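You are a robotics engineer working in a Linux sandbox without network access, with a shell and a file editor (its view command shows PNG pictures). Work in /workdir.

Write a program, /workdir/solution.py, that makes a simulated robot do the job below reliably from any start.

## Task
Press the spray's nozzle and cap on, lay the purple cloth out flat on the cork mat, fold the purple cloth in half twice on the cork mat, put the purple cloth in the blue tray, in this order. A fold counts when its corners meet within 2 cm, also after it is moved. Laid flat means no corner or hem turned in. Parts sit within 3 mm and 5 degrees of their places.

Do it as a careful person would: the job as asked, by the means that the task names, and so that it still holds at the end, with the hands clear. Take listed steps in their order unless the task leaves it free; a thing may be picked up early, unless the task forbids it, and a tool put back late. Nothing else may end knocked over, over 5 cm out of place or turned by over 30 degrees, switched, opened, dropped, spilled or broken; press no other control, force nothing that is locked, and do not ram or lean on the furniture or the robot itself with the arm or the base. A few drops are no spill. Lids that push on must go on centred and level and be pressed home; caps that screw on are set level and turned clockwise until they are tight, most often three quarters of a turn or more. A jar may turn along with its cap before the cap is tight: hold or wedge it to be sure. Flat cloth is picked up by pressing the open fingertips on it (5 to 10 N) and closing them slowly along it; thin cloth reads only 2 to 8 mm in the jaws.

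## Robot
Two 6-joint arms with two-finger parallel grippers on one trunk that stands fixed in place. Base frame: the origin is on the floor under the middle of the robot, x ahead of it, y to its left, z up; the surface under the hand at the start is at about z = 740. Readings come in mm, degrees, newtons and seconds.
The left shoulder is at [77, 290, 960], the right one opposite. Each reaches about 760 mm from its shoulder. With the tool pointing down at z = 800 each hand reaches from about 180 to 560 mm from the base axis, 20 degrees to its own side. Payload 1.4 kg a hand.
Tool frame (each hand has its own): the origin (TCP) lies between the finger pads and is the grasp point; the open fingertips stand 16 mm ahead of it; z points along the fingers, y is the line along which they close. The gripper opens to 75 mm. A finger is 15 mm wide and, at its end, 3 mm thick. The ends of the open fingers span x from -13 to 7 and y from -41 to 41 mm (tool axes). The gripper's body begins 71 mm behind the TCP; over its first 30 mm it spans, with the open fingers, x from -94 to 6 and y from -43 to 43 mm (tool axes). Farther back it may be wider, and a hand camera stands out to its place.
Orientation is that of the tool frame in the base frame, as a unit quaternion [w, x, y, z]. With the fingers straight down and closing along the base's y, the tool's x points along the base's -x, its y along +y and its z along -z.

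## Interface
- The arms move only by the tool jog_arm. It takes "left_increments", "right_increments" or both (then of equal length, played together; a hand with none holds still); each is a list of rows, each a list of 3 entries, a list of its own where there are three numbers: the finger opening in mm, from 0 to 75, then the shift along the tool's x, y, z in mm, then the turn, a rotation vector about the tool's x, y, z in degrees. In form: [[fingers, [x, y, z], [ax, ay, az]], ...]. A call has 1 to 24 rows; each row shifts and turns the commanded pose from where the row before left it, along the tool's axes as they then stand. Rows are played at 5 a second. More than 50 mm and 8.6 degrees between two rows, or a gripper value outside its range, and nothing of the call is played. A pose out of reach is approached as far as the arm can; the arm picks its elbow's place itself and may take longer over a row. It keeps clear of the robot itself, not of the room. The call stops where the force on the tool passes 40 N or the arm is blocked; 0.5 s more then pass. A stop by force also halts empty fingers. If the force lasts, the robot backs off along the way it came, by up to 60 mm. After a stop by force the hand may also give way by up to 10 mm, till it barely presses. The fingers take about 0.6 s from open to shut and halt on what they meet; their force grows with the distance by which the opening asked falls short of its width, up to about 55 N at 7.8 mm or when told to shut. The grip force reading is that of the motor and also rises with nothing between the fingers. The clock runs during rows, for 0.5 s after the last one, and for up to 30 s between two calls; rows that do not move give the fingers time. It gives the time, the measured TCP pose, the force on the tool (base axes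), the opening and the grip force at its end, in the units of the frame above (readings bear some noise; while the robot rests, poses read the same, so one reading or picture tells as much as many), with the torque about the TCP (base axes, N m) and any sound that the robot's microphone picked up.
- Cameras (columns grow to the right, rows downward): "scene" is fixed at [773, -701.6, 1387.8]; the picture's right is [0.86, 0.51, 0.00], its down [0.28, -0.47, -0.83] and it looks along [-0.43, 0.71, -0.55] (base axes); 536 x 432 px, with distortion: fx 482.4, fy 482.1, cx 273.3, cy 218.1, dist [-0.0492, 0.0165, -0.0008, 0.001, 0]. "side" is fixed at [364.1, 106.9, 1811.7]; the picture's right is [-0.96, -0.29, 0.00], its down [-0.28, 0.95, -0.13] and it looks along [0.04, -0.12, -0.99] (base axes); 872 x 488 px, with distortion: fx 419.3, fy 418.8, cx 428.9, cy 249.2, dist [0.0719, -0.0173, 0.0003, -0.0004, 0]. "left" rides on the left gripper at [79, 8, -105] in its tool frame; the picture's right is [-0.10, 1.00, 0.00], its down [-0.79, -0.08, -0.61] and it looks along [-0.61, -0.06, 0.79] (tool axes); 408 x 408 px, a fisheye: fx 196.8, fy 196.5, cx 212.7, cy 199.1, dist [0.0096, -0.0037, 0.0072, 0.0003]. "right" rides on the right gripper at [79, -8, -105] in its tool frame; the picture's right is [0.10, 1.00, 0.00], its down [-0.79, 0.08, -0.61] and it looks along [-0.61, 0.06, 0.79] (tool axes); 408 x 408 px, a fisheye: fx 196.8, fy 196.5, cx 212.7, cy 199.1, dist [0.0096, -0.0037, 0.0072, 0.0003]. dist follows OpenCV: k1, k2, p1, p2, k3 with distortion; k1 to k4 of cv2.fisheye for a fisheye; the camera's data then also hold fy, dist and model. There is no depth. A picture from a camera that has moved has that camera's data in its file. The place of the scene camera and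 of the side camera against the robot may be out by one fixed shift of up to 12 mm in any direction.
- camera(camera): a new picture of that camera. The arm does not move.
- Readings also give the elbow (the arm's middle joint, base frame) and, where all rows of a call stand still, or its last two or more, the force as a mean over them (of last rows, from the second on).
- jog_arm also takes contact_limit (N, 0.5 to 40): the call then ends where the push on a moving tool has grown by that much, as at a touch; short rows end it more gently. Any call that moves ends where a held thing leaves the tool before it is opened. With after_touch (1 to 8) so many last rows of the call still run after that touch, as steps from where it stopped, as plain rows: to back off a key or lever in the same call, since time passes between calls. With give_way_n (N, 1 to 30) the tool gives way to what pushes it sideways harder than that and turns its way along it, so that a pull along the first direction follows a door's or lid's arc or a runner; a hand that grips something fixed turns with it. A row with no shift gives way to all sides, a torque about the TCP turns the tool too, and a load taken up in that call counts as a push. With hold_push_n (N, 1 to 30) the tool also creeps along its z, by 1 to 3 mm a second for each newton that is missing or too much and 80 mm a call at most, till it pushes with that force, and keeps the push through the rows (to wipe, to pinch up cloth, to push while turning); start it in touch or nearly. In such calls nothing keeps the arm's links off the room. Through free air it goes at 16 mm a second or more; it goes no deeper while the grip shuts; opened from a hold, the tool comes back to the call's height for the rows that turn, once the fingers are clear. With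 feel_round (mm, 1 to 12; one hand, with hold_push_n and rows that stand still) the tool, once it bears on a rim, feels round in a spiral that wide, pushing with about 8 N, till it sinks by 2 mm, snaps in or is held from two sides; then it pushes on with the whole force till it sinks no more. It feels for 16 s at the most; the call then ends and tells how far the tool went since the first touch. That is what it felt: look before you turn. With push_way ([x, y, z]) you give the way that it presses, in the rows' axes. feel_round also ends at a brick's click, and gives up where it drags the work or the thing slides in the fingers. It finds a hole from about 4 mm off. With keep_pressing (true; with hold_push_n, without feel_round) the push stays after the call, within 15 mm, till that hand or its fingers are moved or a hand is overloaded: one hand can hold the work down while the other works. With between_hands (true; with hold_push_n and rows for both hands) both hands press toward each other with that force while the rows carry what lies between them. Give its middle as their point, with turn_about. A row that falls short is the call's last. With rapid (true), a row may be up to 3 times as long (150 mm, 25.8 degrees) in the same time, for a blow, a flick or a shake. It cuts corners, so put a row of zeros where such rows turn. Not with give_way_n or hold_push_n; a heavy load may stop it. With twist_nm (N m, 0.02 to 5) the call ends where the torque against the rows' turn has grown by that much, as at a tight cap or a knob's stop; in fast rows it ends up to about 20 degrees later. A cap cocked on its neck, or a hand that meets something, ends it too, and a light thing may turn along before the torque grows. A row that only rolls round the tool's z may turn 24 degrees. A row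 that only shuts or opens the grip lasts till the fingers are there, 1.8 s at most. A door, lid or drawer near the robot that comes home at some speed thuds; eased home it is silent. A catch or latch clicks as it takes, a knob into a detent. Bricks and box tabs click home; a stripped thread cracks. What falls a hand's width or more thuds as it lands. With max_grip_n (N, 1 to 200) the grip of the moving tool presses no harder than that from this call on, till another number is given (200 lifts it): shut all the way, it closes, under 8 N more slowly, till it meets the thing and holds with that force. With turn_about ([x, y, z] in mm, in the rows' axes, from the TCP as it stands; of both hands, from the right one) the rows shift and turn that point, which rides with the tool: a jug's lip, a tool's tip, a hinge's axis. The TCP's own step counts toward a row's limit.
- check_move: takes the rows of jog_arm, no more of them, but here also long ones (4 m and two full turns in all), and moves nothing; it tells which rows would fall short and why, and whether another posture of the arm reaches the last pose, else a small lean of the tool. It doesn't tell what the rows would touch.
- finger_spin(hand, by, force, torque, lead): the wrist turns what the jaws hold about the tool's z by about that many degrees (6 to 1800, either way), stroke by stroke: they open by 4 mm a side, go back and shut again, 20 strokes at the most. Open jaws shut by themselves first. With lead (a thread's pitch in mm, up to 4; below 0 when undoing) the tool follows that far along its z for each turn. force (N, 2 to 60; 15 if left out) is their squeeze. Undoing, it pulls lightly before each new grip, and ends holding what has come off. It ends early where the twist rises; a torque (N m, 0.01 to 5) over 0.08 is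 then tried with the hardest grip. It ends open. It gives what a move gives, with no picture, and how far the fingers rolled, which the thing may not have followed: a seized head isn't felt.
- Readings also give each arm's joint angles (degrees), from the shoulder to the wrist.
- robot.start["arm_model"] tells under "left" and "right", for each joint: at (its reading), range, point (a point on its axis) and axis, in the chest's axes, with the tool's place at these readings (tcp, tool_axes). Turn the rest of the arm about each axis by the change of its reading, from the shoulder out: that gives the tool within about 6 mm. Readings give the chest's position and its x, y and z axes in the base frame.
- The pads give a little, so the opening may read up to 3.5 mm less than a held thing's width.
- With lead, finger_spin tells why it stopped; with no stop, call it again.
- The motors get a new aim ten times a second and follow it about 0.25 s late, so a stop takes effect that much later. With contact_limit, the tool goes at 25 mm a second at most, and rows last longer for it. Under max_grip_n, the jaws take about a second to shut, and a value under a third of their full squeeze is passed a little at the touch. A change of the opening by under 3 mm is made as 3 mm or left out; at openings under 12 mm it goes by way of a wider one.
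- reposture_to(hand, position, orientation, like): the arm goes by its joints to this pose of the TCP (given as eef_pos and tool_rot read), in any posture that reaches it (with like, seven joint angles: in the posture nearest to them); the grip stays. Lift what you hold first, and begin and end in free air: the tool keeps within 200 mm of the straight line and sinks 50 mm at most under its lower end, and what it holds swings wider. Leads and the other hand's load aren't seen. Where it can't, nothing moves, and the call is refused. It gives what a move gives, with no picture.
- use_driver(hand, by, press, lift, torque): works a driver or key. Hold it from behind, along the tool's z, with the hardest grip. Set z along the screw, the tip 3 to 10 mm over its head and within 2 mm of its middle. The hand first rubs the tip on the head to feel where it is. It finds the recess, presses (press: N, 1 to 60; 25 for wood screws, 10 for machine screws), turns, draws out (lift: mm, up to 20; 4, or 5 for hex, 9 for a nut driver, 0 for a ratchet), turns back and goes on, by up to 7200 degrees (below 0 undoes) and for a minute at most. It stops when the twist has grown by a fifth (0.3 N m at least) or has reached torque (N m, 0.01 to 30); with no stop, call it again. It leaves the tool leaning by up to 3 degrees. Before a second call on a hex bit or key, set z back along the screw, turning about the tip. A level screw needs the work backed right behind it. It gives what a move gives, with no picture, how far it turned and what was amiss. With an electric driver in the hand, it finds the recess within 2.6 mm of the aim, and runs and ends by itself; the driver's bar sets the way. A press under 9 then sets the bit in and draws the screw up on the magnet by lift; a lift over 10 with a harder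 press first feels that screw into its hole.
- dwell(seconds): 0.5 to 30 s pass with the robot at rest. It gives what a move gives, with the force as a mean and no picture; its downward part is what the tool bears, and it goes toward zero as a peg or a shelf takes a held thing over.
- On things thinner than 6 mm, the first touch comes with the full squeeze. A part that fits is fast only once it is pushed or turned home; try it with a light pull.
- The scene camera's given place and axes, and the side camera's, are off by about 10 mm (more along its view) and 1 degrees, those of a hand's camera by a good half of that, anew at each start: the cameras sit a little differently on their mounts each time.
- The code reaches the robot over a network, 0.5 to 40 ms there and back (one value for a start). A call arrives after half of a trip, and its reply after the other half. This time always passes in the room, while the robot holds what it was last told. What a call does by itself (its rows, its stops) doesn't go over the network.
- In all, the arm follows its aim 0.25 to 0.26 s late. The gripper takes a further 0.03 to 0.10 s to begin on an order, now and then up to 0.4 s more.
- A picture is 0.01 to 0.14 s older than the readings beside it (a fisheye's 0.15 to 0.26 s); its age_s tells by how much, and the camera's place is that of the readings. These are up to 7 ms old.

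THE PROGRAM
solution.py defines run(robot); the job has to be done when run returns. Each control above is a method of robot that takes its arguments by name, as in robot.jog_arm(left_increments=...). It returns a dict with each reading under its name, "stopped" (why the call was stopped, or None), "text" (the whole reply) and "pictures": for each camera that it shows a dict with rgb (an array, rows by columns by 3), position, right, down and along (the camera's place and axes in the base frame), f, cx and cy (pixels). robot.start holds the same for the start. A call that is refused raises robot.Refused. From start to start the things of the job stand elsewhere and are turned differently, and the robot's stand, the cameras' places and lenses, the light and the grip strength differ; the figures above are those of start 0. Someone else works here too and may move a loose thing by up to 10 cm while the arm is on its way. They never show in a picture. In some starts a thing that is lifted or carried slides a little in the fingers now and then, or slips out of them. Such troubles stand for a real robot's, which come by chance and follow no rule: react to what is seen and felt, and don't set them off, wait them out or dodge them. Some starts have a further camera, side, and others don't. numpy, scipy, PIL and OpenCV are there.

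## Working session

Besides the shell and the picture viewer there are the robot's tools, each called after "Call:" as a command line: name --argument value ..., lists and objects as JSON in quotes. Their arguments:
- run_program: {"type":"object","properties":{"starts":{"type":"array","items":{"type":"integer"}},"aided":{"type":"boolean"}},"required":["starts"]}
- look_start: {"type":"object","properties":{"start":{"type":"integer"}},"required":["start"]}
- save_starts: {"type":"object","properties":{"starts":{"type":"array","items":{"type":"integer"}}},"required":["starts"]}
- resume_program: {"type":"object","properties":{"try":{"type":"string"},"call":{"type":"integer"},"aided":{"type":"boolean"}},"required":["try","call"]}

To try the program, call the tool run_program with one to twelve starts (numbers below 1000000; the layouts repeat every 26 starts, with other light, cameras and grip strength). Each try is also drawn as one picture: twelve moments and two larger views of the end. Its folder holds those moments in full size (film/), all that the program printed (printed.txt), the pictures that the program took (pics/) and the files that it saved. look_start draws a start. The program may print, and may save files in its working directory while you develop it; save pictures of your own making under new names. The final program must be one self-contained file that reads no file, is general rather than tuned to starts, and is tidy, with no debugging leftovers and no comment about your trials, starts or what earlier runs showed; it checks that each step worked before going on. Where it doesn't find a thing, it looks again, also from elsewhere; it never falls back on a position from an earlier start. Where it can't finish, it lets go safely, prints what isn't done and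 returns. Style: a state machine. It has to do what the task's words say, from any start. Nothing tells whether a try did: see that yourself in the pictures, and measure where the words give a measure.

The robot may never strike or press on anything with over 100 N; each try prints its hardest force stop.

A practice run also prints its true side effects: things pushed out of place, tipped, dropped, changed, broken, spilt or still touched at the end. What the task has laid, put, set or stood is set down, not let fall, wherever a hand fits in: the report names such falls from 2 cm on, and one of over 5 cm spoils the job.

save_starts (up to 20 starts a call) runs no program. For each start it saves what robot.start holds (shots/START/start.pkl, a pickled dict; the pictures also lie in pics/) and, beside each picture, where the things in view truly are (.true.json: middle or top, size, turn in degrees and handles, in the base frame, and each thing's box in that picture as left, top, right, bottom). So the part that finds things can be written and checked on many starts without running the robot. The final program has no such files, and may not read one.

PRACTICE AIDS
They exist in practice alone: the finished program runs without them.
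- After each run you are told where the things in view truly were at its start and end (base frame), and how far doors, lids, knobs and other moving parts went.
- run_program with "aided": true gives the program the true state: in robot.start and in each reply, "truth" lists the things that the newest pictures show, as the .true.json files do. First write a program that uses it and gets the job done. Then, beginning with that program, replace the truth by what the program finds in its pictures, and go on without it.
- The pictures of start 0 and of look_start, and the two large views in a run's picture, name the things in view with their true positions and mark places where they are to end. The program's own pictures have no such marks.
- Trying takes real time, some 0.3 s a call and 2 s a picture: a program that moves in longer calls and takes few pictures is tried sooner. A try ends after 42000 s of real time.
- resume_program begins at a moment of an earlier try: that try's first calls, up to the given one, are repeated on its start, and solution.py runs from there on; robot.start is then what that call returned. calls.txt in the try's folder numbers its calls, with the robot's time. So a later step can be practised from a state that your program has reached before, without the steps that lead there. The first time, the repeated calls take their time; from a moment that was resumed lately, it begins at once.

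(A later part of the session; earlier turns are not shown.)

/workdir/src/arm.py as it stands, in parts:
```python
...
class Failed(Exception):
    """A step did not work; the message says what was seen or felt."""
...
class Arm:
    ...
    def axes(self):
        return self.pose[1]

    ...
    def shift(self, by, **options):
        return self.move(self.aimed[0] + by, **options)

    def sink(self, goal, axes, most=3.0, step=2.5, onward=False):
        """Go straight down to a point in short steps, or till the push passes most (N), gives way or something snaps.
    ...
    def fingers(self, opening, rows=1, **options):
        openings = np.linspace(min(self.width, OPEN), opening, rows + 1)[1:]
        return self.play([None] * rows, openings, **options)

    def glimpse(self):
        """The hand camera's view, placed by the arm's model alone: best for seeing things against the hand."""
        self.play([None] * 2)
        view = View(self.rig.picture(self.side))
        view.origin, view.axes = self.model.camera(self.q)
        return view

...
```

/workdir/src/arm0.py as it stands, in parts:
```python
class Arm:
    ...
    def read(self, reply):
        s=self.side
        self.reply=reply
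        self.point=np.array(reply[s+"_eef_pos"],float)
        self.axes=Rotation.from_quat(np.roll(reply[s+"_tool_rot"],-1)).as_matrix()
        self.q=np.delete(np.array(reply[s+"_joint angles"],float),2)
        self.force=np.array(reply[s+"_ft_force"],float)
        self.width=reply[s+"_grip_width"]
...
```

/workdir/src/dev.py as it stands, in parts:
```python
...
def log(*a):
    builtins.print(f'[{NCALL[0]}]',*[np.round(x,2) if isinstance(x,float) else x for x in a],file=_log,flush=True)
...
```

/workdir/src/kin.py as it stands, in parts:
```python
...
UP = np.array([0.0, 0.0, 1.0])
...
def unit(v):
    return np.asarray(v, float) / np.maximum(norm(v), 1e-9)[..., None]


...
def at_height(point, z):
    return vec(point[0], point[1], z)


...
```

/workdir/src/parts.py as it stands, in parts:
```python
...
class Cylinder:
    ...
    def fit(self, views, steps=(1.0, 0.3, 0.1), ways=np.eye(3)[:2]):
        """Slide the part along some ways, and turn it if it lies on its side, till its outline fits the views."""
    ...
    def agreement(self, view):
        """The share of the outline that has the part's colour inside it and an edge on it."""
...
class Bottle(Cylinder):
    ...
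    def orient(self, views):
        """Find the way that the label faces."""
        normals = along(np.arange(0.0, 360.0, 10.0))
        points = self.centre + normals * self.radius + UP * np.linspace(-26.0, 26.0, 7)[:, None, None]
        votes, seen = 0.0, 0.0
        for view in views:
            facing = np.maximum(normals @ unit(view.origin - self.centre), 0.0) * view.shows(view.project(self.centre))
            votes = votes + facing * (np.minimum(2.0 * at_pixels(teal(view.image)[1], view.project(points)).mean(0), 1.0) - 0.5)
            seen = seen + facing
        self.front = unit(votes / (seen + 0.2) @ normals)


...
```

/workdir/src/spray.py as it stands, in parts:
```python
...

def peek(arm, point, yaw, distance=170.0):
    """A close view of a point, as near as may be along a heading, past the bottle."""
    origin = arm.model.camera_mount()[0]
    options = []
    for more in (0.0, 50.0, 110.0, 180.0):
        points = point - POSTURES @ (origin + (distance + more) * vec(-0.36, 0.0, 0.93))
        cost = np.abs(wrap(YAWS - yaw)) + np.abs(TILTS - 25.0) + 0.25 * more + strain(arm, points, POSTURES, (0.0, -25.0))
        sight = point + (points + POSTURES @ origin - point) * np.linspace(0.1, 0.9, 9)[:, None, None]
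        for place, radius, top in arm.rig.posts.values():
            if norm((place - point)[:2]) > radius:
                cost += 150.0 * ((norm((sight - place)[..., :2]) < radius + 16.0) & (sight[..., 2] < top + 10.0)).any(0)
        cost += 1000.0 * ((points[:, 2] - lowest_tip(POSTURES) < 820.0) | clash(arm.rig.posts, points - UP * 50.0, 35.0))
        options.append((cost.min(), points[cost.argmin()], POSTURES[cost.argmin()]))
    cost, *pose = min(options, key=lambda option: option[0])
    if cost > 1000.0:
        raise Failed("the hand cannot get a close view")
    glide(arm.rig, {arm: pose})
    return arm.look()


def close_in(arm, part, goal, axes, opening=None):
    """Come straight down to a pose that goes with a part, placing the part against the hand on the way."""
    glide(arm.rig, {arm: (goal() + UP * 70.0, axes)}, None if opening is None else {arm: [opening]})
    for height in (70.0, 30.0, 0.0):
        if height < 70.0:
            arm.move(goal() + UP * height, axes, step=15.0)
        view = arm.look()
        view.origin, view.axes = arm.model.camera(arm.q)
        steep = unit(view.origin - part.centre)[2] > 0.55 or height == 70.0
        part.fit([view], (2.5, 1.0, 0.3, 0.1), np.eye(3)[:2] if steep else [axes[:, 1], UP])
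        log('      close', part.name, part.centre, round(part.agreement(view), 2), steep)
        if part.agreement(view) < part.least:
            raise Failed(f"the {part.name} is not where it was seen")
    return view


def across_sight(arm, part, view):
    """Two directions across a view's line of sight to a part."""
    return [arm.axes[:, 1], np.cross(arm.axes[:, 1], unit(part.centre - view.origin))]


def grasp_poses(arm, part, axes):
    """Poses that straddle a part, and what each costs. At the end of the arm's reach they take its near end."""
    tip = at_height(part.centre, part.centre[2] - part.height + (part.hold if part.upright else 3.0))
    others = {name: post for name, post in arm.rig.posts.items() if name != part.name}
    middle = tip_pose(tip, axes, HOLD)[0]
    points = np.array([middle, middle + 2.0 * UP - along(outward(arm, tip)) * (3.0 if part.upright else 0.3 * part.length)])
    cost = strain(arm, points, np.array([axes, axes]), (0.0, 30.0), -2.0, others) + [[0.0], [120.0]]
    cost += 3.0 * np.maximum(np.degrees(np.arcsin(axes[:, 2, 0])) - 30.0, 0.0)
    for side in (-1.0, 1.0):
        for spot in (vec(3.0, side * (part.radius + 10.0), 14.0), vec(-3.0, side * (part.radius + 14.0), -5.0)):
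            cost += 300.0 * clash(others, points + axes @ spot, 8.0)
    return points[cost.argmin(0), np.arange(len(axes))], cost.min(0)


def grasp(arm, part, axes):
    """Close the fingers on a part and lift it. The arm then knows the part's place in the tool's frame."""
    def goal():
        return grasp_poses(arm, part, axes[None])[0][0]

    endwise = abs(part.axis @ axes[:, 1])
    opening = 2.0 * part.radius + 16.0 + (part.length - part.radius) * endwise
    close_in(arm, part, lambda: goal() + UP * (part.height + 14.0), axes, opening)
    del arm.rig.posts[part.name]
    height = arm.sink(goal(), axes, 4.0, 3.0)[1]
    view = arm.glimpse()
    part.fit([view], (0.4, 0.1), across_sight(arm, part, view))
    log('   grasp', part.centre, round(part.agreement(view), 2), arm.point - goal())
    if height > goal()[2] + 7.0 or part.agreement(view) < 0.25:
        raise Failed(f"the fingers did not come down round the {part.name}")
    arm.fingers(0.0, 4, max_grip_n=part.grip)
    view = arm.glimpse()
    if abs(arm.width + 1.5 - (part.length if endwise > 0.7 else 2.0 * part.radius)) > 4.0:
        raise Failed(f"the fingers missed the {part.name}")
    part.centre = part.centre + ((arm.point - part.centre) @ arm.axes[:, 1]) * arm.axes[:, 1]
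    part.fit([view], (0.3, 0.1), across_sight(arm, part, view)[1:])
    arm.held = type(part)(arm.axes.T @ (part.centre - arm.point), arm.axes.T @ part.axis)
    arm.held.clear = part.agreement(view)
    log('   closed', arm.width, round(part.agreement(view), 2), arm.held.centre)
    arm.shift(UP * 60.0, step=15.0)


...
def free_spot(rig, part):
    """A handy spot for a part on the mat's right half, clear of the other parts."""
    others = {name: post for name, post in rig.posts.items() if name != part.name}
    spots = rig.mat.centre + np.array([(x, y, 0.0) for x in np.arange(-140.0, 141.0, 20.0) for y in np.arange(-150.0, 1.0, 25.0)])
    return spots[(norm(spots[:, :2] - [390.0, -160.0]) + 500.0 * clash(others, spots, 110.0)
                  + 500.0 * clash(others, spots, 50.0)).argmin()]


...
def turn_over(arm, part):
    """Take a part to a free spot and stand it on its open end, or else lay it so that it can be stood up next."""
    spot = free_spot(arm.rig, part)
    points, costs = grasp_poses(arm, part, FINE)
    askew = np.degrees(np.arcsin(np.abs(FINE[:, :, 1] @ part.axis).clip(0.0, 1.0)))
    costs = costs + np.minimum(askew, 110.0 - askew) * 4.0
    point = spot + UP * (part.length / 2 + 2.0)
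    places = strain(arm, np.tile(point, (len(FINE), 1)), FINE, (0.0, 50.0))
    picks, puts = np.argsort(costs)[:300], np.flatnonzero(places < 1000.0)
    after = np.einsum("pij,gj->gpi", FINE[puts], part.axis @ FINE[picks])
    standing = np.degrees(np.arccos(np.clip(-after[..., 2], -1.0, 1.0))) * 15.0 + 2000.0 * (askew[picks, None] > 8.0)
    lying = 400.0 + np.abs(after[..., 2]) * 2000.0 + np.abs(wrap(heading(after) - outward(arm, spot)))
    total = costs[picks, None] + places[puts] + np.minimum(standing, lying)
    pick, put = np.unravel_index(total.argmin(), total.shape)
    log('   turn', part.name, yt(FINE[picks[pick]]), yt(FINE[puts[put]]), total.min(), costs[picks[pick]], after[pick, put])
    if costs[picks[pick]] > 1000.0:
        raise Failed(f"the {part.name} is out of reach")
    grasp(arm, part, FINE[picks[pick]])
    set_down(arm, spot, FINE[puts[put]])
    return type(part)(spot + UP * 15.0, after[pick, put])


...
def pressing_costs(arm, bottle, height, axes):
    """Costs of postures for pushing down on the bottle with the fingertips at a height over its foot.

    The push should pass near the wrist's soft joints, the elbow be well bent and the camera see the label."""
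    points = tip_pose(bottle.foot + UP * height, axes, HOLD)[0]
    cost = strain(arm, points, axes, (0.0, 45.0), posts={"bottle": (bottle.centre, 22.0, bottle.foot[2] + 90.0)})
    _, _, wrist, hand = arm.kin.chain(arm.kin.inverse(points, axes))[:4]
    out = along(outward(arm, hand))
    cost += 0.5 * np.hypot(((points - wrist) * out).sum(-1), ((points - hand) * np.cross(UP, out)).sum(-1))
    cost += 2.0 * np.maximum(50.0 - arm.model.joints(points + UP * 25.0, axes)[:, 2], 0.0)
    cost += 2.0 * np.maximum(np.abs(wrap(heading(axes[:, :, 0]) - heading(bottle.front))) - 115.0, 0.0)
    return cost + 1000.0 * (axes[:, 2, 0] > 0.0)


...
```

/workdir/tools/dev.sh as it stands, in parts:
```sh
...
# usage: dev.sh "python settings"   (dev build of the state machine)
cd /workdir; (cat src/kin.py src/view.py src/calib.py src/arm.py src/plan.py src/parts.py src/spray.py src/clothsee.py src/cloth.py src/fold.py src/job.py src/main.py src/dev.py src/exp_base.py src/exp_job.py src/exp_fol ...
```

```bash
cd /workdir && python3 - <<'E'
p='src/parts.py'; s=open(p).read()
s=s.replace('''        """Find the way that the label faces."""
''','''        """Find the way that the label faces. It goes two thirds of the way round."""
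''').replace('''        self.front = unit(votes / (seen + 0.2) @ normals)
''','''        matches = np.tanh(4.0 * (normals @ normals.T + 0.47)) @ (votes / (seen + 0.2))
        self.front = unit(np.exp(2.0 * (matches - matches.max())) @ normals)
''')
open(p,'w').write(s)
p='src/spray.py'; s=open(p).read()
s=s.replace('''        part.fit([view], (2.5, 1.0, 0.3, 0.1), np.eye(3)[:2] if steep else [axes[:, 1], UP])
        log('      close', part.name, part.centre, round(part.agreement(view), 2), steep)
        if part.agreement(view) < part.least:
            raise Failed(f"the {part.name} is not where it was seen")
    return view
''','''        fitted = type(part)(part.centre, part.axis).fit([view], (2.5, 1.0, 0.3, 0.1), np.eye(3)[:2] if steep else [axes[:, 1], UP])
        log('      close', part.name, fitted.centre, round(fitted.agreement(view), 2), steep)
        if fitted.agreement(view) > part.least:
            part.centre, part.axis = fitted.centre, fitted.axis
        elif not height:
            raise Failed(f"the {part.name} is not where it was seen")
    return view
''')
s=s.replace("- 115.0, 0.0)","- 100.0, 0.0)")
s=s.replace('''def peek(arm''','''def other_posts(rig, part):
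    return {name: post for name, post in rig.posts.items() if name != part.name}


def peek(arm''')
s=s.replace('''    others = {name: post for name, post in arm.rig.posts.items() if name != part.name}
''','''    others = other_posts(arm.rig, part)
''').replace('''    others = {name: post for name, post in rig.posts.items() if name != part.name}
''','''    others = other_posts(rig, part)
''')
s=s.replace("FINE, (0.0, 50.0))\n    picks","FINE, (0.0, 50.0), posts=other_posts(arm.rig, part))\n    picks")
s=s.replace('''    arm.fingers(0.0, 4, max_grip_n=part.grip)
    view = arm.glimpse()
    if abs(arm.width + 1.5 - (part.length if endwise > 0.7 else 2.0 * part.radius)) > 4.0:
        raise Failed(f"the fingers missed the {part.name}")
    part.centre = part.centre + ((arm.point - part.centre) @ arm.axes[:, 1]) * arm.axes[:, 1]
    part.fit([view], (0.3, 0.1), across_sight(arm, part, view)[1:])
''','''    for again in (True, True, False):
        arm.fingers(0.0, 4, max_grip_n=part.grip)
        view = arm.glimpse()
        if abs(arm.width + 1.5 - (part.length if endwise > 0.7 else 2.0 * part.radius)) > 4.0:
            raise Failed(f"the fingers missed the {part.name}")
        part.centre = part.centre + ((arm.point - part.centre) @ arm.axes[:, 1]) * arm.axes[:, 1]
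        part.fit([view], (0.6, 0.3, 0.1), across_sight(arm, part, view)[1:])
        miss = at_height(goal() - arm.point, 0.0)
        log('   edge', miss @ axes[:, 0])
        if not again or miss @ axes[:, 0] < 3.0:
            break
        # At the pads' edge the part would spring out under a push: take it again.
        arm.fingers(opening, 3)
        arm.shift(miss + UP * 2.0)
        arm.sink(at_height(goal(), height), axes, 4.0)
''')
open(p,'w').write(s)
E
for s in 5 7 11 12 17 19 21 24; do echo == $s; awk '/STATE fold_first/{p=1} /STATE (look_at|open_)/{p=0} p' runs/114_start$s/dev.txt | grep -E "QUAD|MISS|DRAW| lean| lifted|FAILED|TRUE fold2" | sed -E 's/^\[[0-9]+\] +//; s/sides/s/; s/gaps/g/; s/ +/ /g' | cut -c1-125; done | head -90
```

```text
== 5
QUAD fold1 area 0.5 s [150.3 294.6 148.1 297.8] g [ 5.4 7.7 10.7 6.3] wob 8.3
MISS1 [[0,3],[1,2]] ['[5,7,-5]', '[-11,-8,-5]']
== 7
QUAD fold1 area 0.54 s [162.2 288.6 162.2 303.1] g [ 8.1 10.3 7.2 7.1] wob 7.9
MISS1 [[0,3],[1,2]] ['[-27,6,-5]', '[-28,-10,2]']
QUAD fold1 area 0.49 s [145.8 292.4 146.1 301.7] g [4.5 3.7 4.5 5. ] wob 6.6
MISS1 [[3,0],[2,1]] ['[-11,3,-18]', '[-9,0,-9]']
DRAW fold2 {'dip2': 2.6}
lifted r w2.5 (1, 34, -2) 0:[-3,-17,17] 3:[-2,3,-2]
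lean 30.0
QUAD fold2 area 0.24 s [149.1 157.3 146.7 136.4] g [6.1 6.3 9.7 4.5] wob 9.3
TRUE fold2 0.25 top 775.0 s [37. 18. 17. 26.] z [ 1. 8. 1. 16.]
MISS2 fold2 max 37 first ['[-1,21,15]', '[-15,-7,-7]'] second ['[-4,7,-15]', '[10,35,7]']
== 11
QUAD fold1 area 0.48 s [136.6 291.2 152.7 298.1] g [4.1 4.2 8.3 8.2] wob 6.6
MISS1 [[3,2],[0,1]] ['[9,-4,-2]', '[12,-11,-14]']
DRAW fold2 {'dip2': 2.6}
lifted r w1.9 (0, 39, -1) 2:[-8,-18,-4] 3:[-29,-15,-39]
lifted r w2.1 (1, 38, -3) 2:[-1,-16,2] 3:[-40,-26,-38]
lifted r w2.2 (0, 36, -2) 2:[-2,-21,2] 3:[-21,-19,-2]
lean 40.0
QUAD fold2 area 0.24 s [140. 150.4 162.2 134. ] g [ 3.5 13.9 12.8 8.8] wob 15.1
TRUE fold2 0.26 top 779.0 s [34. 58. 24. 23.] z [ 1. 9. 12. 23.]
MISS2 fold2 max 57 first ['[1,21,11]', '[-16,-29,-8]'] second ['[3,4,-22]', '[20,54,-3]']
QUAD fold1 area 0.49 s [145.3 293.9 146.8 301.3] g [9.1 1. 5. 6.5] wob 6.3
MISS1 [[1,0],[2,3]] ['[-8,4,-12]', '[10,-15,-10]']
DRAW fold2 {'dip2': 2.6}
lifted r w2.9 (-2, 36, -2) 0:[-1,-19,13] 1:[-2,-1,0]
lean 40.0
QUAD fold2 area 0.25 s [145.5 147.1 155. 148.7] g [7.7 8.8 2.7 6.5] wob 6.3
TRUE fold2 0.26 top 765.0 s [16. 21. 18. 20.] z [15. 22. 5. 12.]
MISS2 fold2 max 20 first ['[-14,5,7]', '[5,-16,-7]'] second ['[12,-2,-17]', '[-7,19,-3]']
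QUAD tray area 0.27 s [173.5 151.4 150.5 143.8] g [10.4 11.5 10.4 1.3] wob 8.4
MISS2 tray max 28 first ['[6,17,7]', '[-6,-12,0]'] second ['[14,-17,-6]', '[26,12,1]']
== 12
QUAD fold1 area 0.49 s [147.2 290.2 147.4 301.5] g [3.7 1.6 3.8 8.4] wob 5.7
MISS1 [[3,2],[0,1]] ['[-9,2,-11]', '[4,-12,-12]']
DRAW fold2 {'dip2': 1.6}
lifted r w2.6 (-3, 29, 0) 2:[-2,-17,14] 3:[-4,0,-1]
lean 0.0
QUAD fold2 area 0.24 s [145.5 152.3 155.5 137.7] g [0.6 7.2 4. 6. ] wob 8.5
TRUE fold2 0.26 top 771.0 s [16. 29. 17. 26.] z [ 1. 13. 12. 18.]
MISS2 fold2 max 29 first ['[-6,15,6]', '[4,-9,-12]'] second ['[19,4,-17]', '[9,28,1]']
QUAD tray area 0.26 s [174.8 151.5 139.2 144.3] g [15.6 5.3 9.9 0.8] wob 11.9
MISS2 tray max 34 first ['[14,6,8]', '[-1,-9,-2]'] second ['[19,-14,-3]', '[34,1,7]']
== 17
QUAD fold1 area 0.48 s [143. 294.6 144.9 298.2] g [7.9 1.3 4.8 6.6] wob 5.4
MISS1 [[0,1],[3,2]] ['[-2,7,-8]', '[0,4,-3]']
QUAD fold1 area 0.49 s [143.5 296.1 147.9 298.6] g [5.5 1.1 4.4 8.5] wob 6.4
MISS1 [[1,0],[2,3]] ['[5,-1,-6]', '[-2,-10,-2]']
DRAW fold2 {'dip2': 1.6}
lifted r w2.7 (-1, 37, 0) 0:[2,-23,15] 1:[-3,-6,0]
lean 35.0
QUAD fold2 area 0.25 s [159.9 146. 144.8 147.7] g [12.5 8.2 0.7 5.1] wob 9.6
TRUE fold2 0.26 top 773.0 s [23. 20. 5. 15.] z [ 7. 15. 2. 2.]
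MISS2 fold2 max 23 first ['[-14,17,8]', '[-2,-5,0]'] second ['[0,-15,-13]', '[-12,7,-5]']
QUAD tray area 0.25 s [164.8 139. 151.4 136.8] g [ 4.3 2.1 11.8 0.5] wob 8.3
MISS2 tray max 24 first ['[4,20,9]', '[3,-5,-2]'] second ['[10,-16,-15]', '[11,9,-4]']
== 19
QUAD fold1 area 0.48 s [146.5 286.6 145.3 300.8] g [8.3 0.6 2.2 7.2] wob 5.6
MISS1 [[1,2],[0,3]] ['[-8,6,-6]', '[3,-4,-1]']
DRAW fold2 {'dip2': 1.6}
lifted r w2.5 (-4, 22, -1) 1:[-1,-16,18] 2:[1,-27,22]
lean 40.0
QUAD fold2 area 0.24 s [133.2 148.2 154.9 158. ] g [12. 11.5 5.2 10.5] wob 10.5
TRUE fold2 0.25 top 782.0 s [ 9. 15. 17. 19.] z [3. 7. 1. 1.]
MISS2 fold2 max 27 first ['[-12,-7,6]', '[-10,-16,2]'] second ['[1,8,-4]', '[-1,17,0]']
QUAD tray area 0.28 s [171.7 146. 172.4 149.3] g [13.1 8. 6. 10. ] wob 9.4
MISS2 tray max 44 first ['[-7,8,2]', '[-12,0,3]'] second ['[31,-12,1]', '[36,-4,0]']
QUAD fold1 area 0.45 s [137. 292.1 130.5 299.4] g [2.7 3.7 1.2 4.4] wob 11.0
MISS1 [[0,3],[1,2]] ['[11,17,-14]', '[-32,-17,0]']
QUAD fold1 area 0.49 s [143.6 298.6 148.7 298.8] g [4.3 7.5 8.7 3.8] wob 7.2
MISS1 [[3,0],[2,1]] ['[-10,-2,-15]', '[0,-3,-5]']
DRAW fold2 {'dip2': 1.6}
lifted r w2.1 (0, 25, -2) 0:[0,-25,21] 3:[-36,-12,-26]
lifted r w3.6 (0, 22, -1) 0:[-2,-17,38] 3:[-2,-4,17]
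lean 40.0
== 21
QUAD fold1 area 0.48 s [150.3 297.1 136.2 301.7] g [ 4.3 10.1 2.2 4.2] wob 9.0
MISS1 [[0,3],[1,2]] ['[-1,3,-11]', '[-8,-5,0]']
DRAW fold2 {'dip2': 1.6}
lifted r w2.0 (3, 36, 0) 0:[-10,-10,-4] 3:[-2,2,6]
lean 25.0
QUAD fold2 area 0.24 s [150.4 151. 150.2 134.1] g [ 0.4 13.3 11.8 8.3] wob 10.0
TRUE fold2 0.24 top 790.0 s [20. 16. 22. 26.] z [9. 1. 1. 1.]
MISS2 fold2 max 26 first ['[-1,25,8]', '[-14,-8,0]'] second ['[3,-18,-8]', '[16,15,0]']
QUAD tray area 0.24 s [140.2 169. 148.8 130.9] g [ 3.6 16.4 21.6 17.6] wob 15.4
MISS2 tray max 51 first ['[12,18,5]', '[-8,-1,-1]'] second ['[24,7,-5]', '[44,26,1]']
== 24
```

```bash
cd /workdir && wc -l src/*.py && ls tools && ls -d */ | head -30
```

```text
   188 src/arm.py
    42 src/arm0.py
   223 src/calib.py
   327 src/cloth.py
   289 src/cloth_ctx15.py
   126 src/clothsee.py
   100 src/dev.py
    14 src/dev0.py
    87 src/exp_base.py
   136 src/exp_classic.py
    66 src/exp_corner.py
    27 src/exp_damage.py
    43 src/exp_diag.py
    31 src/exp_diag2.py
    11 src/exp_edge.py
    42 src/exp_fold.py
   104 src/exp_fold2.py
   108 src/exp_fold3.py
    42 src/exp_job.py
    57 src/exp_lift2.py
     7 src/exp_low.py
    25 src/exp_mirror.py
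    47 src/exp_mount.py
   124 src/exp_old2.py
    27 src/exp_prim.py
    43 src/exp_rake.py
    26 src/exp_rel.py
    38 src/exp_scoop.py
     7 src/exp_spray.py
    65 src/exp_tow.py
    16 src/exp_two.py
    21 src/exp_watch.py
   286 src/fold.py
   176 src/fold_crease.py
   228 src/fold_ctx10.py
   305 src/fold_ctx15.py
   301 src/fold_ctx16.py
   176 src/fold_old.py
   208 src/fold_slay.py
   242 src/fold_twohand.py
   324 src/job.py
   301 src/job_crease.py
   302 src/job_ctx10.py
   320 src/job_ctx15.py
   327 src/job_ctx16.py
   302 src/job_old.py
   302 src/job_slay.py
   138 src/kin.py
    26 src/main.py
   183 src/parts.py
   163 src/plan.py
   142 src/slay.py
   262 src/spray.py
    70 src/view.py
  7593 total
bo
bot.py
brief.sh
build.sh
ck.py
common.py
crop.py
cu.py
dev.sh
f1.py
fake.py
fit0.py
fit1.py
fit2.py
fit3.py
flat.py
force.py
hs.py
joints.py
kin0.py
last.py
line.py
lo.py
logs.py
mont.py
multi.py
pic.py
py
res.sh
rows.py
seq.py
shots.py
show.sh
smoke.py
sp.py
spreads.py
story.py
summ.py
tops.py
tw.sh
zoom.py
__pycache__/
pics/
runs/
shots/
src/
start0/
tools/
view/
```

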